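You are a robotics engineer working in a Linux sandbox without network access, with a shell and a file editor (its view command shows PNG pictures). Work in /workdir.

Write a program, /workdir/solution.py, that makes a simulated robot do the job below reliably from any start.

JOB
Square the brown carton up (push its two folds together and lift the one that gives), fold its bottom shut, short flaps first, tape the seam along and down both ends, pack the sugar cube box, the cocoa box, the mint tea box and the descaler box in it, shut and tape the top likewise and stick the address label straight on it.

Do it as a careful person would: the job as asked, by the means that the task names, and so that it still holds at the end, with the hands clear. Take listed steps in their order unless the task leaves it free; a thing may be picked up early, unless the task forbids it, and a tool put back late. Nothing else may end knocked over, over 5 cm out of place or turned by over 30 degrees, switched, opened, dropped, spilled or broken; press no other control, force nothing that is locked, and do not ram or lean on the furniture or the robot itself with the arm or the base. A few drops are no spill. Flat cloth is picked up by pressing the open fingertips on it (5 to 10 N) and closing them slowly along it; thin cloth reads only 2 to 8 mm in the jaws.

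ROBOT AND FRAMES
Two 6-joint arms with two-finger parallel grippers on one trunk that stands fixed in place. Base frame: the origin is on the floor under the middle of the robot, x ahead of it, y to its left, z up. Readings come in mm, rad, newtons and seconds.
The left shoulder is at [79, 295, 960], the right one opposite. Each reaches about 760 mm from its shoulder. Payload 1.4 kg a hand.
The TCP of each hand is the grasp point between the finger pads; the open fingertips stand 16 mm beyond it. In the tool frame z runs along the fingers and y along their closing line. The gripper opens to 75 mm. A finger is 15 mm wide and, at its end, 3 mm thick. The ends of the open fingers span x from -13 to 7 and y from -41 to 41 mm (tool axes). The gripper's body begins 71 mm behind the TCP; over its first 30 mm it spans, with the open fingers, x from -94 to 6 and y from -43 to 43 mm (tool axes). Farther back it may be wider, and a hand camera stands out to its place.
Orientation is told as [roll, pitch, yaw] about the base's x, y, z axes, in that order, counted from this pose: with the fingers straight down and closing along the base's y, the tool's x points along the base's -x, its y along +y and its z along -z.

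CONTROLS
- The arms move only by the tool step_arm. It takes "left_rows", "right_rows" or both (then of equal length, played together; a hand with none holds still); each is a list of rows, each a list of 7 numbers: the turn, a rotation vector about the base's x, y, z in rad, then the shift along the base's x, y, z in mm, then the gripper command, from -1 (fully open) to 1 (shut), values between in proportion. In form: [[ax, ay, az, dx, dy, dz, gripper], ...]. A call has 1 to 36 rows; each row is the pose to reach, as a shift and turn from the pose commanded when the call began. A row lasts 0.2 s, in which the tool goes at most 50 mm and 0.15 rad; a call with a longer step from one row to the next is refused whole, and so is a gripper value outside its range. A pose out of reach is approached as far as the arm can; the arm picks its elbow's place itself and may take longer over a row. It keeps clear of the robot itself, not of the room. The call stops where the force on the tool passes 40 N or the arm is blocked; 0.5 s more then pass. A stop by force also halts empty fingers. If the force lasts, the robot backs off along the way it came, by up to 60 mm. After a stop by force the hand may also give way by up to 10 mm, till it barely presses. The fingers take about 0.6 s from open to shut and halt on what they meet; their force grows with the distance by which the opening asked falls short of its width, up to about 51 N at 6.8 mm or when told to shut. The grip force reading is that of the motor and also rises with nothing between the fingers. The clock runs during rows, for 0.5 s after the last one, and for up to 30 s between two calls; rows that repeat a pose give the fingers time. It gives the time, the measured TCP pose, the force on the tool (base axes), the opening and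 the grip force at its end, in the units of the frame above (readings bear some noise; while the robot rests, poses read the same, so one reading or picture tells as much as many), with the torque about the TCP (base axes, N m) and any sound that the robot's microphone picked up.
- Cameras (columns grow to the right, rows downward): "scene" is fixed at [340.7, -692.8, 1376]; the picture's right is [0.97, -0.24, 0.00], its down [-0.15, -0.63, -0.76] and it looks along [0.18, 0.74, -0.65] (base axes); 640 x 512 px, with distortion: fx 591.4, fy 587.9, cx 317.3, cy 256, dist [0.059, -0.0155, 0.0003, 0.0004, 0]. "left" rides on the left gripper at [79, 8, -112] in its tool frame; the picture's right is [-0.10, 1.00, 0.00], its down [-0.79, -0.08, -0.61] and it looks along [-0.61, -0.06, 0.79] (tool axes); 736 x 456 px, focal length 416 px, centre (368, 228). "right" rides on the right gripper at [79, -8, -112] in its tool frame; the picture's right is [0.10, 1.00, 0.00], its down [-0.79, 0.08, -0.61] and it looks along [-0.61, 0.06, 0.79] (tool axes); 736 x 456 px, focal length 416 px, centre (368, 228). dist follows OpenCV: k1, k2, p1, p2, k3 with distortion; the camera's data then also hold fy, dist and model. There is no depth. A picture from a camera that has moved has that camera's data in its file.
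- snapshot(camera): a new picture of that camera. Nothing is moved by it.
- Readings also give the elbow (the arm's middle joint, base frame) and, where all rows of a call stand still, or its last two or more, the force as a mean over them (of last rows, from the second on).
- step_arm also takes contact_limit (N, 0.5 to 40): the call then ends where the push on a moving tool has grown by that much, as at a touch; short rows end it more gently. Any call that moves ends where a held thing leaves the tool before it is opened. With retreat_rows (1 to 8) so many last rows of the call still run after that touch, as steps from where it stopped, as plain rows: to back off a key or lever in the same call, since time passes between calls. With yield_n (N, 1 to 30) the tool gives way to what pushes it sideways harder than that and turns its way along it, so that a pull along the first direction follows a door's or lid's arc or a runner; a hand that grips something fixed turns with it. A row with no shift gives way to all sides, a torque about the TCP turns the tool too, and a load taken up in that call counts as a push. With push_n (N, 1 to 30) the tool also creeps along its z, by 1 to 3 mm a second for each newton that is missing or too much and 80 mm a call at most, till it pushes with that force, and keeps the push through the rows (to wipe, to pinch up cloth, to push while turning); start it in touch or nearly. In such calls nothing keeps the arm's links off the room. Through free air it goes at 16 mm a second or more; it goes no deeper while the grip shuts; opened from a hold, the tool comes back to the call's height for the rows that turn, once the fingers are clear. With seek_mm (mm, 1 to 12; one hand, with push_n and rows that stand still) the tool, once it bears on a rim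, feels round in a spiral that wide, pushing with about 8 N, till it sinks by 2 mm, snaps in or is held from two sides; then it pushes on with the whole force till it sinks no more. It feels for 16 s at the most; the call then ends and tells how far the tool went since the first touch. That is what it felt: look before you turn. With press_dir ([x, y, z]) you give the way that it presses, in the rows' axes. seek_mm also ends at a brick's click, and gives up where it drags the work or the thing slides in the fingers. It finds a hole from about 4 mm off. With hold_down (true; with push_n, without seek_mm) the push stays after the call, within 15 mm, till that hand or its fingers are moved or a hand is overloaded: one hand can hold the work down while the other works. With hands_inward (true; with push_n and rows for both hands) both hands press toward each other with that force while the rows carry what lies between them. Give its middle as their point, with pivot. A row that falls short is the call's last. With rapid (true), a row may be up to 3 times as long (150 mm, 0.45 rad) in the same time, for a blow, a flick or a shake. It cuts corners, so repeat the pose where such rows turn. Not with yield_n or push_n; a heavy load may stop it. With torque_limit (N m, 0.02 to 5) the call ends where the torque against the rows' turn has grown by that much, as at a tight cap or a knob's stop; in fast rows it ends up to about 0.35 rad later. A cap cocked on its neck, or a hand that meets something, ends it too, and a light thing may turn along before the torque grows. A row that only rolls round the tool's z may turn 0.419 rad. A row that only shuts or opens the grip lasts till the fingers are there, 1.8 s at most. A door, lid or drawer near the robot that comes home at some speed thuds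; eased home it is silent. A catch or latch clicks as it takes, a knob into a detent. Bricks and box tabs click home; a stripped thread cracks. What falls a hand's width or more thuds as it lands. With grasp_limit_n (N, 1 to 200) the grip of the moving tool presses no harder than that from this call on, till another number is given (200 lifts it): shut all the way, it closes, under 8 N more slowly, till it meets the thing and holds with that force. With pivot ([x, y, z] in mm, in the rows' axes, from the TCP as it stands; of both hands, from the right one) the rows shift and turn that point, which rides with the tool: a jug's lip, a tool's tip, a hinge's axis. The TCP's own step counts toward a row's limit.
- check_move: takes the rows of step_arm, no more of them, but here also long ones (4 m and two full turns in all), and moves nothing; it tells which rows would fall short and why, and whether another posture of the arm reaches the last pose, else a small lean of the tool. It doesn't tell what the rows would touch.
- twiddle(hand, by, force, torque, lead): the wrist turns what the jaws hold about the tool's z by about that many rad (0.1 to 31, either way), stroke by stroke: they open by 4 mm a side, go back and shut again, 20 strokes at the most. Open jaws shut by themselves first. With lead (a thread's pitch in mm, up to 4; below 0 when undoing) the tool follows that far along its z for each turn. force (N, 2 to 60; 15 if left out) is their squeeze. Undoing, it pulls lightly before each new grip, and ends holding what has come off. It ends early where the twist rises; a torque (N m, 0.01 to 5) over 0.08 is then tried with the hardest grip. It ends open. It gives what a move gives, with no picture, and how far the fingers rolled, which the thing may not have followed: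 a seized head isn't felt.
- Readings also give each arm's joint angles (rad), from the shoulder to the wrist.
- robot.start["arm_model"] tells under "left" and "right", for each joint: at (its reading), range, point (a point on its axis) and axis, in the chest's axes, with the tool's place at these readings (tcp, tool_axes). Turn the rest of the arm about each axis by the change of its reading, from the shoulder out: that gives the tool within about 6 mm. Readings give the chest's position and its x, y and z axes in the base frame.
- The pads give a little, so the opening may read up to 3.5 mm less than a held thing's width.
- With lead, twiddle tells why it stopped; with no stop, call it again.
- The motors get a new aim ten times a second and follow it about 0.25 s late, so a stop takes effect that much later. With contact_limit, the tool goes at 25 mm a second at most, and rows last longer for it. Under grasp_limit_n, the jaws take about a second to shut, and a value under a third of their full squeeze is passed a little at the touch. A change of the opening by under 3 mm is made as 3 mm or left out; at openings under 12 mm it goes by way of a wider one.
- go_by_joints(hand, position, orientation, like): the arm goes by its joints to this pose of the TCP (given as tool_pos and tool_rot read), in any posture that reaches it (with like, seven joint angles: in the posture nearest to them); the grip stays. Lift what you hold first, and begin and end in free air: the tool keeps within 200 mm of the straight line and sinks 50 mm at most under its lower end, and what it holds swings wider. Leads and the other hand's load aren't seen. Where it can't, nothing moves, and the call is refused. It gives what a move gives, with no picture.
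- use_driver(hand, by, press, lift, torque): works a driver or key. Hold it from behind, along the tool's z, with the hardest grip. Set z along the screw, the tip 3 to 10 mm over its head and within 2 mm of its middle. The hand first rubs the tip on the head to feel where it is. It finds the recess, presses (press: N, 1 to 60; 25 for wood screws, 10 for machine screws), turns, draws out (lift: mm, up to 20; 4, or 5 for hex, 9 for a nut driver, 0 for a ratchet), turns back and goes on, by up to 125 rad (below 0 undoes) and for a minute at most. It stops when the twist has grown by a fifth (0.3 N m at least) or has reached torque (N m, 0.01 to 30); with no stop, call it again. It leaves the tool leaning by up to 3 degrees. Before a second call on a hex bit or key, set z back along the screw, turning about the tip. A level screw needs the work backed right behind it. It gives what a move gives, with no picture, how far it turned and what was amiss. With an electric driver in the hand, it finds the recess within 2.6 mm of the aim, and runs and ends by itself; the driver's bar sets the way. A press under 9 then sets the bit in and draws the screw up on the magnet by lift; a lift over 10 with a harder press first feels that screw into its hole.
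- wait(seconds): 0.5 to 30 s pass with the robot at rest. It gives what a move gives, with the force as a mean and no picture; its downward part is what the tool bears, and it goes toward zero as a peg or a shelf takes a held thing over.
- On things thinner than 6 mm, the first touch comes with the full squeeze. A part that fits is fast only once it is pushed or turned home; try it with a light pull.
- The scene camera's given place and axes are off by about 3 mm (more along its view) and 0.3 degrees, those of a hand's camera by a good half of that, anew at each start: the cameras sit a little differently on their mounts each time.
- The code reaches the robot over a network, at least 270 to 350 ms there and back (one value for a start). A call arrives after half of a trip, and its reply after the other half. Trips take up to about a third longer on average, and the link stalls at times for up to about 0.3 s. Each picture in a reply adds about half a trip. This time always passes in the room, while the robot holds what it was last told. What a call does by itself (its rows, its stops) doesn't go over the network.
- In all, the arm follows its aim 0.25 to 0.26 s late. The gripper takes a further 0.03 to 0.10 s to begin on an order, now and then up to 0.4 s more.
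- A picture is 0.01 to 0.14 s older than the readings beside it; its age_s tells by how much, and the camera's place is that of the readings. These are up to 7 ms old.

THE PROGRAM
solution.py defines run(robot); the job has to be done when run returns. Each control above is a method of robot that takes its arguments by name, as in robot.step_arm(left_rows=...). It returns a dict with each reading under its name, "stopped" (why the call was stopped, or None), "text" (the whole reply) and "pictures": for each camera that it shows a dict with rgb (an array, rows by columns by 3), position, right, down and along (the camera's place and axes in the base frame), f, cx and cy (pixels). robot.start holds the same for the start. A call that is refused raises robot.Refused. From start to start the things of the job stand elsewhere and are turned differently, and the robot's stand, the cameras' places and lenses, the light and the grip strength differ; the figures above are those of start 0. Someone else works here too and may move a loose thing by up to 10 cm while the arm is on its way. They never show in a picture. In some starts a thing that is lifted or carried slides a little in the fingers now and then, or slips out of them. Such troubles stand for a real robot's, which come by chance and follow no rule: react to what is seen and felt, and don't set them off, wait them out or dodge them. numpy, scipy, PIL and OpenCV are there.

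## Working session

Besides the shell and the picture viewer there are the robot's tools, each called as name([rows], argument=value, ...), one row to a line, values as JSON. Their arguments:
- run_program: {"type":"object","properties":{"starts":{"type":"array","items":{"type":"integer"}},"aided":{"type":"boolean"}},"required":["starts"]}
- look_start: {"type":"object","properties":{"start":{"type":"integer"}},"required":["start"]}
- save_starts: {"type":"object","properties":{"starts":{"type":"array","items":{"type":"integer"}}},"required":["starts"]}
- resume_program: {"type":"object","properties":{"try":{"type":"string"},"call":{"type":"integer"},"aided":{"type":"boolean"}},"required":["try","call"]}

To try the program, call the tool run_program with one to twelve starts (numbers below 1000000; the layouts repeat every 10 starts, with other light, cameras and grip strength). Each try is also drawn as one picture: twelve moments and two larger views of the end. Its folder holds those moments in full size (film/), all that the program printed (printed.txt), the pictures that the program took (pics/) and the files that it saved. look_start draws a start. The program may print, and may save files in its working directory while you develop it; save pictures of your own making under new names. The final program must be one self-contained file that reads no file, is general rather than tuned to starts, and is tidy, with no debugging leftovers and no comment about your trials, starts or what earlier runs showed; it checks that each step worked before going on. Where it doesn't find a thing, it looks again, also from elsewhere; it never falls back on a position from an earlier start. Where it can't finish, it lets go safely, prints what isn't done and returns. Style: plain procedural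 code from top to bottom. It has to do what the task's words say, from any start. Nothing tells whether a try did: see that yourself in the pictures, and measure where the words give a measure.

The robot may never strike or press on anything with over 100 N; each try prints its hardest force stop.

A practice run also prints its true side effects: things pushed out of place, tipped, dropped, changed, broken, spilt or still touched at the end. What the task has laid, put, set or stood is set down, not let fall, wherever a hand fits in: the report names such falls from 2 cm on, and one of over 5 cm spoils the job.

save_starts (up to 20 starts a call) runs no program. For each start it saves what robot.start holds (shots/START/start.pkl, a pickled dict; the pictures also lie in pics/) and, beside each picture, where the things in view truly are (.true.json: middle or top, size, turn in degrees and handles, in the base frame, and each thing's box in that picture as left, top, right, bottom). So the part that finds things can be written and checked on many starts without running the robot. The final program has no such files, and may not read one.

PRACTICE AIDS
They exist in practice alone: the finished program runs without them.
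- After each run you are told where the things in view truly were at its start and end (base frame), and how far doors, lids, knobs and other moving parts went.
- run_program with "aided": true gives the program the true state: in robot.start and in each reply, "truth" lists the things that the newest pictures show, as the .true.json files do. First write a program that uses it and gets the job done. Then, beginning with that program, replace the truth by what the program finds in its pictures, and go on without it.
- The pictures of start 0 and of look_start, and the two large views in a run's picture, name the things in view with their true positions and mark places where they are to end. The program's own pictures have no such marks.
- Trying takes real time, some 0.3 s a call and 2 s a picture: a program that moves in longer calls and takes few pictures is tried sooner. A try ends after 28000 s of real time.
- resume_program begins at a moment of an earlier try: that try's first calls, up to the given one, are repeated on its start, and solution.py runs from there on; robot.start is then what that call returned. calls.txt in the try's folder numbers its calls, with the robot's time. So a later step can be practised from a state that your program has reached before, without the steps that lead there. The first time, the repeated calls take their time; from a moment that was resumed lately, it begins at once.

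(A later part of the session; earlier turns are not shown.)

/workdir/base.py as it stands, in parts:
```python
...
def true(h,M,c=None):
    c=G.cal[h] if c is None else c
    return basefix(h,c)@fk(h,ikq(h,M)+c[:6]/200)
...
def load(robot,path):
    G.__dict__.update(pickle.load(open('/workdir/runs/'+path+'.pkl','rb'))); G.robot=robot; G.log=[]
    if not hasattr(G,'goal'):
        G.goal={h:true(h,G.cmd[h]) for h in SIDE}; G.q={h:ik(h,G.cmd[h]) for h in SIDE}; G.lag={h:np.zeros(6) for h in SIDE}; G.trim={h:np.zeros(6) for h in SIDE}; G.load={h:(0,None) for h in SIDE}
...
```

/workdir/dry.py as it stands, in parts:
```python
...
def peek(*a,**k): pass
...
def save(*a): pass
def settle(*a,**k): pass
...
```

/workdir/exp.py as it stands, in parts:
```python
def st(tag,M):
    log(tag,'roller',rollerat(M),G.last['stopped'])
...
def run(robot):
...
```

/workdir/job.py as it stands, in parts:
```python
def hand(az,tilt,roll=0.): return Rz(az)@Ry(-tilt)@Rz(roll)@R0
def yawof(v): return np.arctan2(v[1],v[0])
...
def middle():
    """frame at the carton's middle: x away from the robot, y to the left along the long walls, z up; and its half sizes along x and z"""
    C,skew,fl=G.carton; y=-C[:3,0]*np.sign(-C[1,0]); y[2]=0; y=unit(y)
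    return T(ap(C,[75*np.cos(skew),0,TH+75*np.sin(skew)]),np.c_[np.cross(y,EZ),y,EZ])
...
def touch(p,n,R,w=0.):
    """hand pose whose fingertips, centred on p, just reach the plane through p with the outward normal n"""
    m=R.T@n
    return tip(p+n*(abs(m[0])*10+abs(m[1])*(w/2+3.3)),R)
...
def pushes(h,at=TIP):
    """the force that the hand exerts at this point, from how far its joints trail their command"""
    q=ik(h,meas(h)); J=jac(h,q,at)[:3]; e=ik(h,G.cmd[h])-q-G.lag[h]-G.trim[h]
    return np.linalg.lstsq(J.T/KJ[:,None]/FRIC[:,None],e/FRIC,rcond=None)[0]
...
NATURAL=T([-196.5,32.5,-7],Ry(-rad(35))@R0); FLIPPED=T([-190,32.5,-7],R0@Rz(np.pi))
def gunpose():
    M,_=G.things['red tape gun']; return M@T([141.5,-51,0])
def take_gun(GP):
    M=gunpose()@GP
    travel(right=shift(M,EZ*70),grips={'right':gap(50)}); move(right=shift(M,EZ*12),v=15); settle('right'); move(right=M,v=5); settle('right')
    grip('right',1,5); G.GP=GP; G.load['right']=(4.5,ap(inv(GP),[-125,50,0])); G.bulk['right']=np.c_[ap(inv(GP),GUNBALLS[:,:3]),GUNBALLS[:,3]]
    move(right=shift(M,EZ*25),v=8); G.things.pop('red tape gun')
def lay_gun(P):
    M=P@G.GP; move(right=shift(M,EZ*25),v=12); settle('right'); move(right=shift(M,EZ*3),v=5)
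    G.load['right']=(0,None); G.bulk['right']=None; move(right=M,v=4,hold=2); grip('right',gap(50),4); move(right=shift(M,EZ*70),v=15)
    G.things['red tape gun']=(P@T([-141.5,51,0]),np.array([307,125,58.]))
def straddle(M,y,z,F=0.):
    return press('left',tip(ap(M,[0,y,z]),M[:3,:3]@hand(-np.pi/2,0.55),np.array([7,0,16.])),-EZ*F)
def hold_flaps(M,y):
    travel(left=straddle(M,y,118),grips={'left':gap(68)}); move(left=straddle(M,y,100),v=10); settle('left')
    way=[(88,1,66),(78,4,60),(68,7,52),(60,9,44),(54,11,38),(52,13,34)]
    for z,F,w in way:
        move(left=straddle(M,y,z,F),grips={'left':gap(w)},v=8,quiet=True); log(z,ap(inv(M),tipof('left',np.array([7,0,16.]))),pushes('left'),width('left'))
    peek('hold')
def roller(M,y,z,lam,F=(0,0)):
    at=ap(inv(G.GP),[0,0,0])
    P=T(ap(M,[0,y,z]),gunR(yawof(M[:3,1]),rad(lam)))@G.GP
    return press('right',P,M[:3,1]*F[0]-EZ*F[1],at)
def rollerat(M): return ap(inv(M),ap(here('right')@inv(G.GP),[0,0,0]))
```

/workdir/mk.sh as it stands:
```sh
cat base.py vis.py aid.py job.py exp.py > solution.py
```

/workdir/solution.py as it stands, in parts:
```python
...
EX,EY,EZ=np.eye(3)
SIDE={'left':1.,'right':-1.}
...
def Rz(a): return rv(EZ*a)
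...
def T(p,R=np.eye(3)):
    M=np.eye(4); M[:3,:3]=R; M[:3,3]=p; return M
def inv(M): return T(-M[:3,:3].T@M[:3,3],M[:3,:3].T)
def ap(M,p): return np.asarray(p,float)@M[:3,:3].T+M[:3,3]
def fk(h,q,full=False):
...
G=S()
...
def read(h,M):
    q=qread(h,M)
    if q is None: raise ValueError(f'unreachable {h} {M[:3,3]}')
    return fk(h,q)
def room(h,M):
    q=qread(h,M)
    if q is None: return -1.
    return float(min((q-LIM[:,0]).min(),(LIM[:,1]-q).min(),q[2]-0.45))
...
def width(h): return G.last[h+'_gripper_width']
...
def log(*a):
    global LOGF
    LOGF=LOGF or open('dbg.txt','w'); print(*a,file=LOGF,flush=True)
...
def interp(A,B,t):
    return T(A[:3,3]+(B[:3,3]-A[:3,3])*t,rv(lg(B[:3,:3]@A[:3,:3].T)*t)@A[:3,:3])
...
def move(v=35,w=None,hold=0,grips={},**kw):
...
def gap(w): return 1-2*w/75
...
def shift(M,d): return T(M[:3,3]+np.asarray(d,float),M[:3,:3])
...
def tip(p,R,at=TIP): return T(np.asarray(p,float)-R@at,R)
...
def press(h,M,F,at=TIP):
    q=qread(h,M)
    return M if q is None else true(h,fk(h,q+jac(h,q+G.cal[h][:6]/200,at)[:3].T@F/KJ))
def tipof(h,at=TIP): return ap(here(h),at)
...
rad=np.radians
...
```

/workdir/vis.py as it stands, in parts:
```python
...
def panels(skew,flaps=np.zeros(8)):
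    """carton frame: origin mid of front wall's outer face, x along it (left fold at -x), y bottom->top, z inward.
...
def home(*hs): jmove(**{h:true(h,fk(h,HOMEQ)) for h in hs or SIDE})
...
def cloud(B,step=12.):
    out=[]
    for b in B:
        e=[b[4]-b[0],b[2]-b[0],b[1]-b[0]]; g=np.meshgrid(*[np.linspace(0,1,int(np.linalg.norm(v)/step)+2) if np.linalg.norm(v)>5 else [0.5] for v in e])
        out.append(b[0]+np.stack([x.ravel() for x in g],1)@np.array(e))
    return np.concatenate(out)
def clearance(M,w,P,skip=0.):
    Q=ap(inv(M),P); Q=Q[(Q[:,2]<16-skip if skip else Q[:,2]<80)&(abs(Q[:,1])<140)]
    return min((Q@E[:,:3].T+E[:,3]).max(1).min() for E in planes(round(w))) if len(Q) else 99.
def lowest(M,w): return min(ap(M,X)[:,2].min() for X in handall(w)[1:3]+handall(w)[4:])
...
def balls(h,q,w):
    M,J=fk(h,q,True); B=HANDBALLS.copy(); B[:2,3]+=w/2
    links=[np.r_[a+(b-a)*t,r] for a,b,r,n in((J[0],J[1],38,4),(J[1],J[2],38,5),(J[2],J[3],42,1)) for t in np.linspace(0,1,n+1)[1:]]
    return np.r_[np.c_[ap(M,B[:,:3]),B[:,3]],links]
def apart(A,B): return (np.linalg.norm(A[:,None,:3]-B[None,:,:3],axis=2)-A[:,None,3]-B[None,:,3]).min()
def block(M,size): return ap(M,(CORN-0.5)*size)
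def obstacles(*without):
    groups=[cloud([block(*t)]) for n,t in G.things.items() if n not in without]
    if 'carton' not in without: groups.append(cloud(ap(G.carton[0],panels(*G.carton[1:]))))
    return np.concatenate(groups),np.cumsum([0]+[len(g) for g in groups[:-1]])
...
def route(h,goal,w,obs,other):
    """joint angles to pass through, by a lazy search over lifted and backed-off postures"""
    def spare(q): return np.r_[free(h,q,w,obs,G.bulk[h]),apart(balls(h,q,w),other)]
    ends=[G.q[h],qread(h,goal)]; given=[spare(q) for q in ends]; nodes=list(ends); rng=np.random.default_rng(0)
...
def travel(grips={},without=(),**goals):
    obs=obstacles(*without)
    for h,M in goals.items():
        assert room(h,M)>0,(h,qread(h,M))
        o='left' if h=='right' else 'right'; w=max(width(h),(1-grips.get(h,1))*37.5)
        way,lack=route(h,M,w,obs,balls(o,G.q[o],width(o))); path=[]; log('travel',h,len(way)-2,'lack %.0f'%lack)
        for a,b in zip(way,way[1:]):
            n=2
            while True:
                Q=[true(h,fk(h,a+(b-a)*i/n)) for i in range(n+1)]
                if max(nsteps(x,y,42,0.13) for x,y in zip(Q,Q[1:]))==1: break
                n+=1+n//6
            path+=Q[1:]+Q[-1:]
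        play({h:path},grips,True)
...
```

```bash
cd /workdir; cat job.py; echo ------; cat exp.py; echo -----; sed -n '/^def run/,$p' runs/060_start2/solution.py; echo ----; cat dry.py; cat an.py; cat zoom.py
```

```text
def hand(az,tilt,roll=0.): return Rz(az)@Ry(-tilt)@Rz(roll)@R0
def yawof(v): return np.arctan2(v[1],v[0])
def choose(h,make,options,need=0.12):
    best=None
    for o in options:
        Ms=make(o); m=min(room(h,M) for M in Ms)
        if m>=need: return Ms
        if best is None or m>best[0]: best=(m,Ms)
    log('LOW MARGIN',h,best[0]); return best[1]
def open_folds(goal):
    C=G.carton[0]; lean={}
    def finger(h,C,u,z,tilt,F=(0,0)):
        s=SIDE[h]; edge=np.array([-3,-s*3.3,16])
        M=tip(ap(C,[u,0,z]),C[:3,:3]@Rz(np.pi/2)@Rx(-s*tilt)@Ry(-lean[h])@R0,edge)
        return press(h,M,C[:3,0]*F[0]*s-EZ*F[1],edge)
    def edge(h): return ap(inv(C),tipof(h,np.array([-3,-3.3*SIDE[h],16])))[::2]
    def span(): return np.linalg.norm(edge('left')-edge('right'))
    def leanfor(h,*pts):
        for lean[h] in np.arange(0,0.9,0.05):
            if min(room(h,finger(h,*p)) for p in pts)>0.15: break
        return lean[h]
    late=leanfor('right',(goal,130,150,0,(5,3)),(goal,200,150,0))
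    leanfor('left',(C,-118,2,.3),(C,-118,90,.3),(goal,-107,2,.35),(goal,-135,60,.4)); early=leanfor('right',(C,268,3,.25),(C,268,90,.25))
    travel(left=finger('left',C,-115,90,.3),right=finger('right',C,265,90,.25),grips={'left':1,'right':1})
    move(left=finger('left',C,-115,14,.3),right=finger('right',C,265,14,.25),v=15); settle('left','right')
    zl=2+10*lean['left']
    move(left=finger('left',C,-112,zl,.3,(0,3)),right=finger('right',C,262,2+10*lean['right'],.25,(0,3)),v=4)
    floor=edge('right')[1]; log('table',edge('left'),edge('right'))
    zr=floor+6
    move(right=finger('right',C,262,zr,.25),v=4); settle('right',tol=0.7,n=4)
    def both(F,lift=0): return dict(left=finger('left',C,-105,zl,.3,(F,3)),right=finger('right',C,255-lift*lift/500,zr+lift,.25,(F,F*lift/360)))
    move(**both(5),v=6); log('touch',edge('left'),edge('right'),span())
    move(**both(20),v=12,hold=1); before=span(); log('pushed',edge('left'),edge('right'),span())
    move(**both(20,20),v=5,hold=1); log('lift',edge('left'),edge('right'),span())
    move(**both(20,42),v=5,hold=1); log('lift',edge('left'),edge('right'),span())
    def arc(deg,F,t,tilt,low):
        lean['right']=early+(late-early)*t; a=rad(deg); D=interp(C,goal,t); p=np.array([107+150*np.cos(a),1+150*np.sin(a)-low]); d=unit(p+[105,0])
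        return dict(left=finger('left',D,-105,zl,.3+0.1*t,(F*d[0]+2*(0<t),0)),right=finger('right',D,*p,tilt,F*d))
    for w in ((25,10,0,.2,0),(35,7,0,.1,0),(45,6,.3,0,2),(55,6,1,0,5),(70,5,1,0,10),(84,5,1,0,14)):
        move(**arc(*w),v=10,quiet=True); C0=C; C=interp(C,goal,w[2]); log(w[0],edge('left'),edge('right'),force('left'),force('right')); C=C0
    peek('held'); way=[arc(*w) for w in ((65,2,1,0,10),(50,1,1,0,8),(38,0,1,0,6),(32,0,1,0,3))]; U=goal[:3,0]
    move(**{h:[w[h] for w in way] for h in SIDE},v=12)
    move(left=[shift(aim('left'),-U*15+EZ*3),shift(aim('left'),-U*25+EZ*150)],right=[shift(aim('right'),U*15+EZ*5),shift(aim('right'),U*15+EZ*90)],v=15)
def overbend(amax):
    C,skew,_=G.carton; U=C[:3,0]; W=C[:3,1]; az=yawof(W)
    L=[tip(ap(C,p),hand(az-0.3,0.85,-np.pi/2)) for p in((30,-165,55),(30,-135,14),(30,-112,8),(30,-112,3))]
    def arc(t):
        R=Rz(az)@Rx(0.1)@Ry(-t)@R0; out=[]
        for a in np.r_[skew-0.25,np.linspace(skew,amax,10)]:
            lip=np.clip(np.pi/2-a,0,0.3)/0.3; n=np.array([np.sin(a),0,-np.cos(a)]); e=np.array([np.cos(a),0,np.sin(a)])
            p=np.array([105,-15,TH])+(e*150+[6,0,-20])*lip+(e*128+n*6)*(1-lip)
            out.append((tip(ap(C,p),R),C[:3,:3]@-n*np.clip((a-skew)*5,0,4)))
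        return out
    t=next(t for t in np.arange(0.1,0.9,0.05) if min(room('right',M) for M,F in arc(t))>0.12); A=arc(t)
    first=shift(A[1][0],U*20)
    travel(left=L[0],right=shift(first,EZ*60),grips={'left':1,'right':1}); move(left=L[1],right=first,v=12); settle('left')
    move(left=L[2:],v=6); move(left=press('left',L[3],-EZ*9),v=12,hold=2); log('pin',ap(inv(C),tipof('left')))
    way=[press('right',M,F) for M,F in A[1:]]
    move(right=way[:5],v=10,hold=1); peek('mid')
    move(right=way[5:],v=10,hold=2); peek('held'); wait(20); peek('held'); log('push',ap(inv(C),tipof('right')),ap(inv(C),tipof('left')))
    back=[M for M,F in A[:3:-1]]
    move(right=back+[shift(back[-1],U*20+EZ*60)],v=12)
    move(left=[L[2],L[1],L[0]],v=12)

def middle():
    """frame at the carton's middle: x away from the robot, y to the left along the long walls, z up; and its half sizes along x and z"""
    C,skew,fl=G.carton; y=-C[:3,0]*np.sign(-C[1,0]); y[2]=0; y=unit(y)
    return T(ap(C,[75*np.cos(skew),0,TH+75*np.sin(skew)]),np.c_[np.cross(y,EZ),y,EZ])
def tumble(place,high,low,grab,F,w=36):
    M=middle(); N=T([place[0],place[1],750+high],Ry(np.pi/2))
    def held(h,M,t,out=0.,F=0.):
        s=SIDE[h]; a=psi+t*np.pi/2; beta=np.arcsin(min(np.sin(rad(24)),0.215/max(-np.cos(a),0.01)))
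        R=M[:3,:3]@Ry(psi-np.pi)@Rx(-s*(np.pi/2-beta))@Rz(s*np.pi/2)@R0
        P=tip(ap(M,[grab[0],s*(108+out),grab[1]]),R,np.array([7,0,16.]))
        return press(h,P,-M[:3,1]*s*F) if F else P
    def carried(t):
        A=interp(M,N,t); a=t*np.pi/2
        A[2,3]=750+low*np.cos(a)+high*np.sin(a)+24; return A,t
    way=[(shift(M,EZ*24),0)]+[carried(t) for t in np.linspace(0.05,1,20)]+[(shift(N,-EZ*2),1)]; best=-9
    for psi in rad([80,85,90,95,100,105,110]):
        m=min(room(h,P) for h in SIDE for P in [held(h,*A,0,F) for A in way[::2]+way[-2:]]+[held(h,M,0,20),held(h,M,0),held(h,N,1,12)])
        if m>best: best,keep=m,psi
    psi=keep; log('tumble',np.degrees(keep),best)
    travel(**{h:held(h,M,0,20) for h in SIDE},grips={h:gap(w) for h in SIDE})
    move(**{h:held(h,M,0,8) for h in SIDE},v=15); settle('left','right')
    move(**{h:held(h,M,0,0) for h in SIDE},v=4); move(**{h:held(h,M,0,0,F) for h in SIDE},v=8,hold=2); peek('clamped')
    for part in (way[:8],way[8:15],way[15:-1]):
        move(**{h:[held(h,*A,0,F) for A in part] for h in SIDE},v=10); peek()
    move(**{h:held(h,*way[-1],0,F) for h in SIDE},v=4,hold=2); peek('down')
    move(**{h:[held(h,*way[-1]),held(h,N,1,12),shift(held(h,N,1,15),EZ*20)] for h in SIDE},v=8)
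def touch(p,n,R,w=0.):
    """hand pose whose fingertips, centred on p, just reach the plane through p with the outward normal n"""
    m=R.T@n
    return tip(p+n*(abs(m[0])*10+abs(m[1])*(w/2+3.3)),R)
def fold_short(amax):
    M=middle()
    def at(h,a,F=0.,off=0.,r=60):
        a=rad(a); s=SIDE[h]; e=np.array([0,-s*np.sin(a),np.cos(a)]); n=M[:3,:3]@[0,s*np.cos(a),np.sin(a)]
        R=M[:3,:3]@hand(-s*1.3,np.interp(a,[0,1.2,2.3,2.65],[1.05,0.8,0.5,0.3]))
        return press(h,touch(ap(M,[0,s*106.6,47]+e*r)+n*(1.6+off),n,R),-n*F)
    if G.carton[2][1]<0.5:
        travel(**{h:at(h,0,0,25) for h in SIDE},grips={h:1 for h in SIDE})
        move(**{h:at(h,0,0,8) for h in SIDE},v=12); settle('left','right')
        move(**{h:[at(h,a,min(4,a/10)) for a in range(0,61,10)] for h in SIDE},v=10)
    move(**{h:[at(h,a,0.5+a/30) for a in np.linspace(70,amax,9)] for h in SIDE},v=10,hold=2); wait(6); peek('held')
    move(**{h:[at(h,amax-15,3.5),at(h,amax-30,2),at(h,0.6*amax),at(h,0.6*amax,0,30),shift(at(h,80,0,40),[0,SIDE[h]*30,50])] for h in SIDE},v=10); peek('rest')
def pushes(h,at=TIP):
    """the force that the hand exerts at this point, from how far its joints trail their command"""
    q=ik(h,meas(h)); J=jac(h,q,at)[:3]; e=ik(h,G.cmd[h])-q-G.lag[h]-G.trim[h]
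    return np.linalg.lstsq(J.T/KJ[:,None]/FRIC[:,None],e/FRIC,rcond=None)[0]
def roll_flap(h,turn=None):
    M=middle(); s=SIDE[h]; N=M if turn is None else turn
    def at(M,a,back=0.,F=0.):
        a=rad(a); R=Ry(s*a)@hand(-s*np.pi/2,rad(70 if s>0 else 54),0 if s>0 else np.pi)
        P=M@T([-s*76.6,s*(88+back),50.5]+np.array([s*np.sin(a),0,np.cos(a)])*(48 if s>0 else 52),R)
        return press(h,P,-EZ*F) if F else P
    travel(**{h:at(M,0,50)},grips={h:gap(40)}); move(**{h:at(M,0,36)},v=12); settle(h); move(**{h:at(M,0)},v=10); settle(h)
    grip(h,1,5); peek('pinch')
    for A in ((3,10,20,30),(40,50,60),(70,82)):
        move(**{h:[at(M,a,0,3) for a in A]},v=8,w=0.07,hold=1); peek('held %d'%A[-1])
    wait(3)
    move(**{h:[at(interp(M,N,t),a,0,F) for t,a,F in ((0,66,1.5),(0.25,62,1),(0.5,60,0.7),(0.75,58,0.7),(1,55,0.5),(1,46,0))]},v=8,w=0.06,hold=1); peek('back')
    grip(h,gap(16),4); move(**{h:at(N,46,42)},v=10); G.carton=(N@inv(M)@G.carton[0],)+G.carton[1:]; peek('rest')
GUNBALLS=np.array([(0,0,0,30),(-50,15,0,38),(-105,59,0,62),(-180,32,0,22),(-230,32,0,22),(-280,32,0,22)],float)
NATURAL=T([-196.5,32.5,-7],Ry(-rad(35))@R0); FLIPPED=T([-190,32.5,-7],R0@Rz(np.pi))
def gunpose():
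    M,_=G.things['red tape gun']; return M@T([141.5,-51,0])
def take_gun(GP):
    M=gunpose()@GP
    travel(right=shift(M,EZ*70),grips={'right':gap(50)}); move(right=shift(M,EZ*12),v=15); settle('right'); move(right=M,v=5); settle('right')
    grip('right',1,5); G.GP=GP; G.load['right']=(4.5,ap(inv(GP),[-125,50,0])); G.bulk['right']=np.c_[ap(inv(GP),GUNBALLS[:,:3]),GUNBALLS[:,3]]
    move(right=shift(M,EZ*25),v=8); G.things.pop('red tape gun')
def lay_gun(P):
    M=P@G.GP; move(right=shift(M,EZ*25),v=12); settle('right'); move(right=shift(M,EZ*3),v=5)
    G.load['right']=(0,None); G.bulk['right']=None; move(right=M,v=4,hold=2); grip('right',gap(50),4); move(right=shift(M,EZ*70),v=15)
    G.things['red tape gun']=(P@T([-141.5,51,0]),np.array([307,125,58.]))
def straddle(M,y,z,F=0.):
    return press('left',tip(ap(M,[0,y,z]),M[:3,:3]@hand(-np.pi/2,0.55),np.array([7,0,16.])),-EZ*F)
def hold_flaps(M,y):
    travel(left=straddle(M,y,118),grips={'left':gap(68)}); move(left=straddle(M,y,100),v=10); settle('left')
    way=[(88,1,66),(78,4,60),(68,7,52),(60,9,44),(54,11,38),(52,13,34)]
    for z,F,w in way:
        move(left=straddle(M,y,z,F),grips={'left':gap(w)},v=8,quiet=True); log(z,ap(inv(M),tipof('left',np.array([7,0,16.]))),pushes('left'),width('left'))
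    peek('hold')
def roller(M,y,z,lam,F=(0,0)):
    at=ap(inv(G.GP),[0,0,0])
    P=T(ap(M,[0,y,z]),gunR(yawof(M[:3,1]),rad(lam)))@G.GP
    return press('right',P,M[:3,1]*F[0]-EZ*F[1],at)
def rollerat(M): return ap(inv(M),ap(here('right')@inv(G.GP),[0,0,0]))
------
def st(tag,M):
    log(tag,'roller',rollerat(M),G.last['stopped'])
def round_corner(M,start,lam):
    """start -pi/2: up the first wall on to the top; 0: from the top down the last wall"""
    lead=6; p=first=rollerat(M)[1:]; normal=lambda a: np.array([np.sin(a),np.cos(a)])
    for k in range(16):
        sink=(first-p)@normal(start)
        if sink>20: return True
        a=start+np.arccos(np.clip(1-(sink-1)/17,0,1)); n=normal(a); t=normal(a+np.pi/2); F=-3.5*n+0.5*t
        move(right=roller(M,*(p+lead*t),lam,(F[0],-F[1])),v=8,hold=1,quiet=True); st('corner %.0f %d'%(np.degrees(a),lead),M)
        p,before=rollerat(M)[1:],p; lead=lead+4 if (p-before)@t<2.5 else 6
    raise RuntimeError('corner')
def run(robot):
    load(robot,'060_start2/st_t2'); M=middle(); at=ap(inv(G.GP),[0,0,0]); N=4.5; lam=57
    R=hand(rad(-90),1.1); y=-25
    move(left=[tip(ap(M,[0,y,90]),R),tip(ap(M,[0,y,64]),R)],v=12); settle('left')
    move(left=[tip(ap(M,[0,y,58]),R),press('left',tip(ap(M,[0,y,58]),R),-EZ*12)],v=8,hold=1); log(ap(inv(M),tipof('left'))); peek(); save('t3')
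    round_corner(M,0,lam); y,z=rollerat(M)[1:]
    move(right=roller(M,y,z,lam,(-N,0)),v=4,hold=1,quiet=True); st('wall',M)
    move(right=roller(M,y,-5,lam,(-N,0)),v=4,hold=1,quiet=True); st('down',M); peek(); save('t4')
    y,z=rollerat(M)[1:]
    for l in (50,43,36,29,22):
        move(right=roller(M,y+max(0,42-l)*0.45,z,l,(-3,0)),v=4,w=0.04,hold=1,quiet=True); st('tilt %d'%l,M)
    move(right=[roller(M,y+15,z,22),roller(M,y+40,z+10,30)],v=6); st('off',M); snap('scene')
    move(right=roller(M,y+60,z+110,30),v=10); peek()
-----
def run(robot):
    load(robot,'058_start2/st_hold'); M=middle(); at=ap(inv(G.GP),[0,0,0]); N=4; lam=57
    move(right=roller(M,-128,0,0),v=10,quiet=True); settle('right',at=at); st('near',M)
    move(right=[roller(M,-119,0,0),roller(M,-119,0,0,(N,0))],v=4,hold=2,quiet=True); st('touch',M)
    move(right=roller(M,-119,42,0,(N,0)),v=4,hold=1,quiet=True); st('up',M)
    round_corner(M,np.array([rollerat(M)[1]+13,48.5]),-1,0)
    top=rollerat(M)[2]
    move(right=[roller(M,-80,top,0,(0,N)),roller(M,-10,top,0,(0,N))],v=5,hold=1,quiet=True); st('top',M); peek(); save('t1')
    move(left=[straddle(M,45,50,4),straddle(M,45,52),straddle(M,60,85)],v=10)
    R=hand(rad(-90),1.1); travel(left=tip(ap(M,[150,20,110]),R),grips={'left':1}); peek()
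    move(right=roller(M,92,top,lam,(0,N)),v=5,w=0.04,hold=1,quiet=True); st('top',M); snap('left'); save('t2')
    move(left=[tip(ap(M,[48,-40,90]),R),tip(ap(M,[48,-40,64]),R)],v=12); settle('left')
    move(left=[tip(ap(M,[48,-40,58]),R),press('left',tip(ap(M,[48,-40,58]),R),-EZ*8)],v=8,hold=1); log(ap(inv(M),tipof('left'))); peek(); save('t3')
    round_corner(M,np.array([106,rollerat(M)[2]-13]),1,lam)
    move(right=roller(M,rollerat(M)[1],0,lam,(-3,0)),v=4,hold=1,quiet=True); st('down',M); peek(); snap('right'); save('t4')
----
import os,sys,re
os.makedirs('/workdir/tmp/dry',exist_ok=True); src=open('/workdir/solution.py').read(); os.chdir('/workdir/tmp/dry')
exec(src)
class Mock:
    def __init__(s): s.start={}; s.P=None
    def reply(s):
        r={'text':'clock','stopped':None,'clock':0}
        for h in SIDE:
            M=s.P[h]; r.update({h+'_tool_pos':M[:3,3].copy(),h+'_tool_rot':rpy(M[:3,:3]),h+'_wrist_force':[0,0,0],h+'_gripper_width':(1-G.grip[h])*37.5,h+'_grasp_force':0})
        return r
    def step_arm(s,left_rows=None,right_rows=None,**k):
        s.P=dict(G.cmd)
        for h,rows in (('left',left_rows),('right',right_rows)):
            if rows:
                for x in rows:
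                    s.P[h]=T(G.cmd[h][:3,3]+x[3:6],rv(x[:3])@G.cmd[h][:3,:3]); m=margin(h,s.P[h])
                    if m<s.worst[0]: s.worst=(m,h,G.n,ik(h,s.P[h]))
        return s.reply()
    def wait(s,seconds): return s.reply()
    def go_by_joints(s,hand,position,orientation): s.P[hand]=T(position,Rof(orientation)); return s.reply()
def peek(*a,**k): pass
def snap(*a,**k): pass
def save(*a): pass
def settle(*a,**k): pass
m=Mock(); m.worst=(9,)
run(m); print('dry ok, calls',G.n,'worst',m.worst); os.system('grep MARGIN dbg.txt | head -5')
exec(open('/workdir/base.py').read()); exec(open('/workdir/vis.py').read())
from PIL import Image
def L(run): return pickle.load(open(f'/workdir/runs/{run}/log.pkl','rb'))
def grid(ims,cols,out='/workdir/tmp/m.png'):
    h=max(i.shape[0] for i in ims); w=max(i.shape[1] for i in ims); rows=(len(ims)+cols-1)//cols
    W=np.zeros((h*rows,w*cols,3),'u1')
    for j,i in enumerate(ims): W[j//cols*h:j//cols*h+i.shape[0],j%cols*w:j%cols*w+i.shape[1]]=i
    Image.fromarray(W).save(out)
def gam(i,g=0.6): return (255*(i/255.)**g).astype('u1')
import sys,glob,json,os,numpy as np,cv2
from PIL import Image
# zoom.py x y z half cols [run]: crops of the scene pictures round a point; hand pictures whole
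exec(open('/workdir/an.py').read())
P=np.array([float(a) for a in sys.argv[1:4]]); half=int(sys.argv[4]); cols=int(sys.argv[5])
D=sys.argv[6] if len(sys.argv)>6 else sorted(glob.glob('runs/*/'),key=os.path.getmtime)[-1]
ims=[]
for f in sorted(glob.glob(D+'/pics/*.png'))[1:]:
    im=np.array(Image.open(f).convert('RGB')); j=json.load(open(f[:-4]+'.json'))
    if 'scene' in f:
        p=dict(j); p['pose']=T(j['position'],np.c_[j['right'],j['down'],j['along']]); u=proj(p,P[None])[0]
        im=cv2.resize(cv2.getRectSubPix(im,(2*half,2*half),(float(u[0]),float(u[1]))),(456,456),interpolation=cv2.INTER_CUBIC)
    else: im=im[:,140:596]
    ims.append(gam(im,0.7))
grid(ims,cols)
```

View /workdir/start0/pics/000_scene.png

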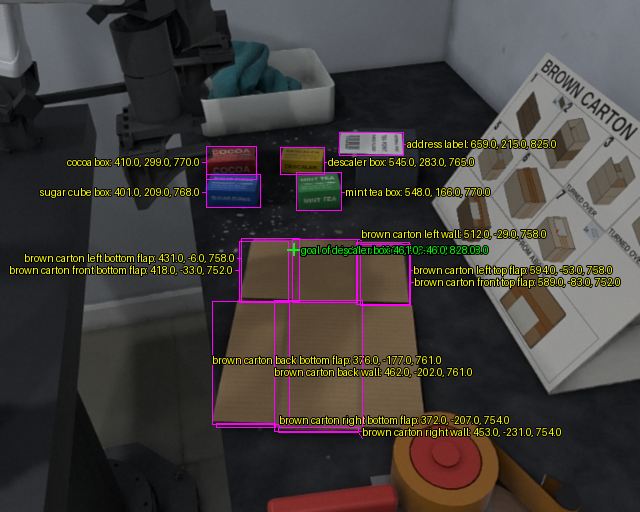

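```bash
cd /workdir; ls runs | tail -8; ls runs/064_start2; cat runs/064_start2/dbg.txt | tail -30; cat runs/064_start2/printed.txt | tail; python3 -c "
import json
for t in json.load(open('shots/2/pics/000_scene.true.json'))['things']: print({k:v for k,v in t.items() if k!='box'})
" 2>/dev/null || ls shots/2 shots/2/pics
```

```text
057_start2
058_start2
059_start2
060_start2
061_start2
062_start2
063_start2
064_start2
calls.txt
dbg.txt
film
film.png
pics
printed.txt
solution.py
st_t3.pkl
st_t4.pkl
#228 t=532.9 L [482.8 -86.3 955. ] e=[ 2.  -1.9 10. ] r=[-0.7 -0.7  0. ] F=[0.3 1.  1.6] w=0.0/38.4; 
   settled 2 ('left', array([-0.4, -0.1, -1.2]))
#231 t=538.9 L [479.9 -83.3 933.6] e=[ 26.1 -33.1  79.1] r=[-11.9 -10.9  -3.6] F=[-3.4  1.2 12.3] w=0.0/38.8; 
[  0.2 -23.5  52.3]
   TRUE  mid [462.5 -83.1 876.3] u [ 73.3 -68.    0.1] w [  -0.1   -0.2 -100. ] skew 87 flaps [90. 97. 90. 97.  1. -0.  1. -0.] 10 0.5
corner 0 6 roller [-2.9 95.1 61.6] None
corner 0 6 roller [ -2.  101.   61.6] None
corner 0 6 roller [ -2.6 106.6  61.5] None
corner 0 6 roller [ -2.1 113.1  61.3] None
#237 t=545.7 R [ 272.3  101.2 1056.6] e=[-0.2  1.3 13. ] r=[ 2.  -1.8 -0.1] F=[-0.9 -2.1 -4.5] w=21.9/53.9; ['heard: rip']
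corner 0 6 roller [ -3.1 127.9  44.4] None
corner 88 6 roller [ -6.6 123.4  36.6] None
#239 t=549.1 R [ 273.4   98.1 1045.1] e=[-16.2  15.1   8.2] r=[5.7 2.  4.3] F=[-4.1  4.9 -4.3] w=21.9/54.4; ['heard: rip']
wall roller [ -4.6 120.8  37.2] None
#240 t=552.4 R [ 273.4   99.5 1007.4] e=[-16.1  17.1  12.6] r=[5.7 1.7 4.5] F=[-3.1  3.2 -0.4] w=21.9/53.9; ['heard: rip, rip']
down roller [ -2.8 121.1   0.1] None
   TRUE  mid [462.5 -83.5 876.3] u [ 73.6 -67.7   0. ] w [   0.   -0. -100.] skew 87 flaps [90. 97. 90. 97.  1. -0.  1. -0.] 9 0.6
tilt 50 roller [ -1.4 121.2   1.9] None
#243 t=557.7 R [ 299.7   75.3 1040.4] e=[-12.8  12.3   7. ] r=[4.2 1.1 3.6] F=[-3.1  2.9 -7.5] w=21.9/53.9; ['heard: snap']
tilt 43 roller [  0.7 120.8   3. ] None
tilt 36 roller [  2.  122.7   5.1] None
tilt 29 roller [  2.8 124.9   6.4] None
tilt 22 roller [  4.7 126.8   7.8] None
#247 t=568.0 R [ 299.4   75.2 1068.1] e=[-0.8 -2.   0.7] r=[ 0.4 -0.2 -0. ] F=[-1.1 -4.9 -5.8] w=21.9/54.1; 
off roller [ -0.6 160.9  10.6] None
#249 t=570.4 R [ 297.7   71.  1077.3] e=[ 12.3 -19.8 -90.1] r=[-5.2  2.1 -2.1] F=[  1.3  -2.  -11.2] w=21.9/54.3; ['right hand out of reach, approached as far as the arm can: row 5 (row 5: the arm would meet the other arm; short by 5.0 mm and 0.0 rad)', 'the left forearm leant on something, up to 4 N']
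   TRUE  mid [462.6 -83.5 876.3] u [ 73.6 -67.7   0. ] w [  -0.1   -0.1 -100. ] skew 87 flaps [90. 97. 90. 96.  1. -0.  1. -0.] 9 0.6
SAVED t3 call 232
SAVED t4 call 241
{'name': 'brown carton', 'centre': [455.0, 44.0, 752.0], 'size': [210.0, 101.0, 4.0], 'yaw': -90.0, 'tilt': 0, 'foot_top_z': [750.0, 753.0]}
{'name': 'sugar cube box', 'centre': [360.0, 244.0, 768.0], 'size': [88.0, 52.0, 36.0], 'yaw': 0.0, 'tilt': 0, 'foot_top_z': [750.0, 786.0]}
{'name': 'brown carton inside', 'top': [410.0, 44.0, 828.0], 'size': [198.0, 138.0], 'yaw': -90.0}
{'name': 'cocoa box', 'centre': [360.0, 344.0, 770.0], 'size': [90.0, 50.0, 40.0], 'yaw': 0.0, 'tilt': 0, 'foot_top_z': [750.0, 790.0]}
{'name': 'mint tea box', 'centre': [485.0, 244.0, 770.0], 'size': [75.0, 54.0, 40.0], 'yaw': 0.0, 'tilt': 0, 'foot_top_z': [750.0, 790.0]}
{'name': 'descaler box', 'centre': [485.0, 344.0, 765.0], 'size': [80.0, 46.0, 30.0], 'yaw': 0.0, 'tilt': 0, 'foot_top_z': [750.0, 780.0]}
{'name': 'address label', 'centre': [614.0, 269.0, 825.0], 'size': [76.0, 114.0, 0.0], 'yaw': -90.0, 'tilt': 0, 'foot_top_z': [824.0, 826.0]}
{'name': 'brown carton front bottom flap', 'centre': [366.0, 44.0, 752.0], 'handles': [[336.0, 78.0, 752.0]], 'moves': 'turns', 'axis': [0.0, 1.0, 0.0], 'pivot': [404.0, 44.0, 752.0], 'now': 0.0, 'shut_open': [90.0, 0.0]}
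{'name': 'brown carton left bottom flap', 'centre': [370.0, 74.0, 758.0], 'handles': [[340.0, 50.0, 759.0]], 'moves': 'turns', 'axis': [0.0, -1.0, 0.03], 'pivot': [408.0, 74.0, 758.0], 'now': 0.0, 'shut_open': [90.0, 0.0]}
{'name': 'brown carton back bottom flap', 'centre': [366.0, -106.0, 761.0], 'handles': [[336.0, -140.0, 761.0]], 'moves': 'turns', 'axis': [0.0, -1.0, 0.0], 'pivot': [404.0, -106.0, 761.0], 'now': 0.0, 'shut_open': [90.0, 0.0]}
{'name': 'brown carton right bottom flap', 'centre': [370.0, -136.0, 754.0], 'handles': [[340.0, -112.0, 754.0]], 'moves': 'turns', 'axis': [0.0, 1.0, -0.03], 'pivot': [408.0, -136.0, 754.0], 'now': -0.0, 'shut_open': [90.0, 0.0]}
{'name': 'brown carton left wall', 'centre': [455.0, 74.0, 758.0], 'moves': 'turns', 'axis': [-1.0, 0.0, 0.0], 'pivot': [455.0, -1.0, 759.0], 'now': 2.0, 'shut_open': [90.0, 0.0]}
{'name': 'brown carton back wall', 'centre': [455.0, -106.0, 761.0], 'moves': 'turns', 'axis': [-1.0, 0.0, 0.0], 'pivot': [455.0, -211.0, 759.0], 'now': 178.0, 'shut_open': [90.0, 0.0]}
{'name': 'brown carton right wall', 'centre': [455.0, -136.0, 754.0], 'moves': 'turns', 'axis': [-1.0, 0.0, 0.0], 'pivot': [455.0, -61.0, 753.0], 'now': 2.0, 'shut_open': [90.0, 0.0]}
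{'name': 'brown carton left top flap', 'centre': [540.0, 74.0, 758.0], 'handles': [[570.0, 74.0, 758.0]], 'moves': 'turns', 'axis': [0.0, 1.0, -0.03], 'pivot': [502.0, 74.0, 758.0], 'now': 0.0, 'shut_open': [90.0, 0.0]}
{'name': 'brown carton front top flap', 'centre': [544.0, 44.0, 752.0], 'handles': [[574.0, 44.0, 752.0]], 'moves': 'turns', 'axis': [0.0, -1.0, 0.0], 'pivot': [506.0, 44.0, 752.0], 'now': 0.0, 'shut_open': [90.0, 0.0]}
```

```bash
cd /workdir; python3 - <<'E'
s=open('vis.py').read()
s=s.replace("""way,lack=route(h,M,w,obs,balls(o,G.q[o],width(o))); path=[]""","""way,lack=route(h,M,w,obs,body(o,G.q[o],width(o))); path=[]""")
s=s.replace("apart(balls(h,q,w),other)]","apart(body(h,q,w),other)]")
s=s.replace("def apart(A,B)","""def body(h,q,w):
    B=balls(h,q,w); L=G.bulk[h]
    return B if L is None else np.r_[B,np.c_[ap(fk(h,q),L[:,:3]),L[:,3]]]
def apart(A,B)""")
s=s.replace("groups=[cloud([block(*t)]) for n,t in G.things.items() if n not in without]","groups=[cloud([block(*t)]) for n,t in G.things.items() if n not in without]+[cloud([block(T([100,0,840]),[4,560,160])],25)]")
open('vis.py','w').write(s)
s=open('job.py').read()
s=s.replace("""def hold_flaps(M,y):
    travel(left=straddle(M,y,118),grips={'left':gap(68)}); move(left=straddle(M,y,100),v=10); settle('left')
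    way=[(88,1,66),(78,4,60),(68,7,52),(60,9,44),(54,11,38),(52,13,34)]
    for z,F,w in way:
        move(left=straddle(M,y,z,F),grips={'left':gap(w)},v=8,quiet=True); log(z,ap(inv(M),tipof('left',np.array([7,0,16.]))),pushes('left'),width('left'))
    peek('hold')
""","""def hold_flaps(M,y):
    travel(left=straddle(M,y,118),grips={'left':gap(68)}); move(left=straddle(M,y,100),v=10); settle('left')
    for z,F,w in [(88,1,66),(78,4,60),(68,7,52),(60,9,44),(54,11,38),(52,13,34)]:
        move(left=straddle(M,y,z,F),grips={'left':gap(w)},v=8,quiet=True)
    log('hold',ap(inv(M),tipof('left',np.array([7,0,16.]))))
""")
s+='''def st(tag,M): log(tag,'roller',rollerat(M),G.last['stopped'])
def round_corner(M,start,lam):
    """start -pi/2: up the first wall on to the top; 0: from the top down the last wall"""
    lead=6; p=first=rollerat(M)[1:]; normal=lambda a: np.array([np.sin(a),np.cos(a)])
    for k in range(16):
        sink=(first-p)@normal(start)
        if sink>20: return True
        a=start+np.arccos(np.clip(1-(sink-1)/17,0,1)); n=normal(a); t=normal(a+np.pi/2); F=-3.5*n+0.5*t
        move(right=roller(M,*(p+lead*t),lam,(F[0],-F[1])),v=8,hold=1,quiet=True); st('corner %.0f %d'%(np.degrees(a),lead),M)
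        p,before=rollerat(M)[1:],p; lead=lead+4 if (p-before)@t<2.5 else 6
    raise RuntimeError('corner')
def tape():
    M=middle(); at=ap(inv(G.GP),[0,0,0]); N=4.3; lam=57; R=hand(rad(-90),1.1)
    travel(right=roller(M,-150,10,0)); hold_flaps(M,45); peek('held'); M=middle()
    move(right=roller(M,-128,-3,0),v=10,quiet=True); settle('right',at=at)
    move(right=[roller(M,-119,-3,0),roller(M,-119,-3,0,(N,0))],v=4,hold=2,quiet=True); st('touch',M)
    move(right=roller(M,-119,42,0,(N,0)),v=4,hold=1,quiet=True); st('up',M)
    round_corner(M,-np.pi/2,0); top=rollerat(M)[2]
    move(right=[roller(M,-80,top,0,(0,N)),roller(M,-10,top,0,(0,N))],v=5,hold=1,quiet=True); st('top',M)
    move(left=[straddle(M,45,50,4),straddle(M,45,52),straddle(M,60,85)],v=10)
    travel(left=tip(ap(M,[150,20,110]),R),grips={'left':1})
    move(right=roller(M,92,top,lam,(0,N)),v=5,w=0.04,hold=1,quiet=True); st('top',M)
    pin=lambda z,F=0: press('left',tip(ap(M,[0,-25,z]),R),-EZ*F)
    move(left=[pin(90),pin(64)],v=12); settle('left'); move(left=[pin(58),pin(58,12)],v=8,hold=1)
    round_corner(M,0,lam); y,z=rollerat(M)[1:]
    move(right=[roller(M,min(y,121),z,lam,(-N,0)),roller(M,121,-8,lam,(-N,0))],v=4,hold=1,quiet=True); st('down',M)
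    y,z=rollerat(M)[1:]
    for l in (50,43,36,29,22):
        r=move(right=roller(M,y+max(0,42-l)*0.45,z,l,(-3,0)),v=4,w=0.04,hold=1,quiet=True)
        if 'snap' in r['text']: break
    move(right=[roller(M,y+15,z,l),roller(M,y+40,z+5,l+8)],v=6)
    move(left=[pin(58),pin(100),tip(ap(M,[150,20,130]),R)],v=12); peek('taped')
def cartoncloud(M=None):
    C,skew,fl=G.carton
    return cloud(ap(C if M is None else M@inv(middle())@C,panels(skew,fl)),10)
def shove(x,y,phi,F=4,z=0):
    M=middle(); N=T([x,y,M[2,3]],Rz(rad(phi-90)))
    def at(h,M,o,F=0.,off=0.):
        n=M[:3,1]*SIDE[h]; P=touch(ap(M,[0,SIDE[h]*(108+off),z]),n,hand(yawof(-n)+o[0],o[1]))
        return press(h,P,-n*F) if F else P
    def posture(h,M):
        P=cartoncloud(M)
        def score(o):
            m=min(room(h,at(h,M,o,*a)) for a in((F,),(0,25)))
            return m if m<0 else 10+min(m,0.2)*10+min(clearance(at(h,M,o),0,P,30),10)/5+min(lowest(at(h,M,o),0)-750,15)/5-abs(o[0])*0.5-abs(o[1]-0.9)*0.3
        return np.array(max([(a,t) for a in np.arange(-1.2,1.21,0.15) for t in(0.45,0.6,0.75,0.9,1.05,1.2)],key=score))
    ends={h:(posture(h,M),posture(h,N)) for h in SIDE}; log('shove',ends)
    way=lambda h,t,*a: at(h,interp(M,N,t),ends[h][0]*(1-t)+ends[h][1]*t,*a)
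    travel(**{h:way(h,0,0,25) for h in SIDE},grips={h:1 for h in SIDE})
    move(**{h:way(h,0,0,8) for h in SIDE},v=12); settle('left','right')
    move(**{h:[way(h,0),way(h,0,F)] for h in SIDE},v=5,hold=1)
    move(**{h:[way(h,t,F) for t in np.linspace(0.1,1,10)] for h in SIDE},v=8,hold=1)
    move(**{h:[way(h,1),way(h,1,0,25)] for h in SIDE},v=8); peek('shoved'); M=middle(); log('   at',M[:3,3],np.degrees(yawof(M[:3,1])))
def turned_gun(P,a): return P@T([-105.5,59,0],Rz(a))@T([105.5,-59,0])
'''
open('job.py','w').write(s)
open('exp.py','w').write('''def run(robot):
    load(robot,'058_start2/st_long'); peek()
    shove(500,-80,145); save('shoved')
    home('left'); P=gunpose(); G.gunhome=P; take_gun(NATURAL); G.gunside=turned_gun(P,rad(58)); lay_gun(G.gunside); peek(); take_gun(FLIPPED); save('gun')
    tape(); save('taped')
    home('left'); travel(right=shift(G.gunside@G.GP,EZ*60)); lay_gun(G.gunside); peek(); save('laid')
    shove(430,-30,90); save('back')
''')
E
sed -n '/^def run/,$p' runs/058_start2/solution.py; sed -i 's/^def settle(\*a,\*\*k): pass/def settle(*a,**k): pass\ndef round_corner(M,start,lam): move(right=roller(M,*((-100,62) if start else (122,40)),lam))/' dry.py; sh mk.sh; python3 dry.py; grep -E "travel|shove|MARGIN" tmp/dry/dbg.txt
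```

```text
def run(robot):
    load(robot,'045_start2/st_short')
    roll_flap('right',T([440,-45,876.4],Rz(rad(25))))
    roll_flap('left',T([495,-75,876.4],Rz(rad(55)))); save('long')
    P=gunpose(); take_gun(NATURAL); lay_gun(P@T([-105.5,59,0],Rz(rad(58)))@T([105.5,-59,0])); take_gun(FLIPPED)
    M=middle(); travel(right=roller(M,-150,10,0)); save('gun')
    hold_flaps(M,45); save('hold')
dry ok, calls 239 worst (0.17018161961740086, 'right', 195, array([-0.3,  0.7,  1.1,  1.4,  1.5,  1.7]))
shove {'left': (array([-0. ,  1.1]), array([-0. ,  1.1])), 'right': (array([-0.9,  1.2]), array([-1.2,  1.2]))}
travel left 1 lack 0
travel right 1 lack 0
travel right 1 lack 0
travel right 1 lack 0
travel right 2 lack 0
travel left 1 lack 0
travel left 1 lack 0
travel right 4 lack 0
shove {'left': (array([-0. ,  1.1]), array([-0. ,  1.1])), 'right': (array([-0.9,  1.2]), array([-0. ,  1.1]))}
travel left 1 lack 0
travel right 1 lack 0
```

resume_program(try="058_start2", call=173, aided=true)

```text
start 2: the program crashed; ended at 475 s after 29 calls; force stops 0; side effects: parcel front bottom is still touched; parcel gun is still touched; picture: runs/065_start2/film.png
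truly, at the start (base frame, mm): brown carton middle [455.0, 44.0, 752.0], turned -90.0 degrees; sugar cube box middle [360.0, 244.0, 768.0], turned 0.0 degrees; brown carton inside top [410.0, 44.0, 828.0], turned -90.0 degrees; cocoa box middle [360.0, 344.0, 770.0], turned 0.0 degrees; mint tea box middle [485.0, 244.0, 770.0], turned 0.0 degrees; descaler box middle [485.0, 344.0, 765.0], turned 0.0 degrees; address label middle [614.0, 269.0, 825.0], turned -90.0 degrees; brown carton front bottom flap middle [366.0, 44.0, 752.0], turned to 0.0 degrees (shut 90.0, open 0.0); brown carton left bottom flap middle [370.0, 74.0, 758.0], turned to 0.0 degrees (shut 90.0, open 0.0); brown carton back bottom flap middle [366.0, -106.0, 761.0], turned to 0.0 degrees (shut 90.0, open 0.0); brown carton right bottom flap middle [370.0, -136.0, 754.0], turned to -0.0 degrees (shut 90.0, open 0.0); brown carton left wall middle [455.0, 74.0, 758.0], turned to 2.0 degrees (shut 90.0, open 0.0); brown carton back wall middle [455.0, -106.0, 761.0], turned to 178.0 degrees (shut 90.0, open 0.0); brown carton right wall middle [455.0, -136.0, 754.0], turned to 2.0 degrees (shut 90.0, open 0.0); brown carton left top flap middle [540.0, 74.0, 758.0], turned to 0.0 degrees (shut 90.0, open 0.0); brown carton front top flap middle [544.0, 44.0, 752.0], turned to 0.0 degrees (shut 90.0, open 0.0)
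truly, at the end (base frame, mm): brown carton middle [484.0, 101.0, 898.0], turned -29.0 degrees; sugar cube box middle [360.0, 244.0, 768.0], turned 0.0 degrees; cocoa box middle [360.0, 344.0, 770.0], turned 0.0 degrees; mint tea box middle [454.0, 296.0, 770.0], turned 1.0 degrees; descaler box middle [485.0, 347.0, 765.0], turned 1.0 degrees; red tape gun middle [504.0, -357.0, 800.0], turned 58.0 degrees; brown carton front bottom flap middle [489.0, 111.0, 986.0], turned to -1.0 degrees (shut 90.0, open 0.0); brown carton left bottom flap middle [465.0, 203.0, 929.0], turned to 96.6 degrees (shut 90.0, open 0.0); brown carton left wall middle [429.0, 217.0, 886.0], turned to 87.4 degrees (shut 90.0, open 0.0); brown carton back bottom flap middle [555.0, 218.0, 957.0], turned to 43.4 degrees (shut 90.0, open 0.0); brown carton right bottom flap middle [587.0, 139.0, 928.0], turned to 96.9 degrees (shut 90.0, open 0.0); brown carton left top flap middle [423.0, 206.0, 802.0], turned to 0.0 degrees (shut 90.0, open 0.0); brown carton back wall middle [562.0, 231.0, 875.0], turned to 92.6 degrees (shut 90.0, open 0.0); brown carton front top flap middle [477.0, 88.0, 810.0], turned to -1.3 degrees (shut 90.0, open 0.0); brown carton right wall middle [617.0, 114.0, 887.0], turned to 87.4 degrees (shut 90.0, open 0.0); brown carton back top flap middle [556.0, 218.0, 787.0], turned to 1.2 degrees (shut 90.0, open 0.0)
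truly, parts that move: brown carton front bottom flap turns from 90 (shut) to 0 (open) degrees: 0 at the start, -1.5 to 78.6 on the way, -1 at the end; brown carton left bottom flap turns from 90 (shut) to 0 (open) degrees: 0 at the start, 0 to 97 on the way, 96.6 at the end; brown carton back bottom flap turns from 90 (shut) to 0 (open) degrees: 0 at the start, -0.5 to 79.4 on the way, 43.4 at the end; brown carton right bottom flap turns from 90 (shut) to 0 (open) degrees: -0 at the start, -0 to 97.4 on the way, 96.9 at the end; brown carton left wall turns from 90 (shut) to 0 (open) degrees: 2 at the start, 2 to 92.4 on the way, 87.4 at the end; brown carton back wall turns from 90 (shut) to 0 (open) degrees: 178 at the start, 87.6 to 178 on the way, 92.6 at the end; brown carton right wall turns from 90 (shut) to 0 (open) degrees: 2 at the start, 2 to 92.4 on the way, 87.4 at the end; brown carton left top flap turns from 90 (shut) to 0 (open) degrees: 0 at the start, 0 to 0 on the way, 0 at the end
SAVED shoved call 182
SAVED gun call 202
Traceback (most recent call last):
  File "solution.py", line 713, in run
    tape(); save('taped')
    ~~~~^^
  File "solution.py", line 668, in tape
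    travel(right=roller(M,-150,10,0)); hold_flaps(M,45); peek('held'); M=middle()
    ~~~~~~^^^^^^^^^^^^^^^^^^^^^^^^^^^
  File "solution.py", line 461, in travel
    assert room(h,M)>0,(h,qread(h,M))
           ^^^^^^^^^^^
AssertionError: ('right', None)
```

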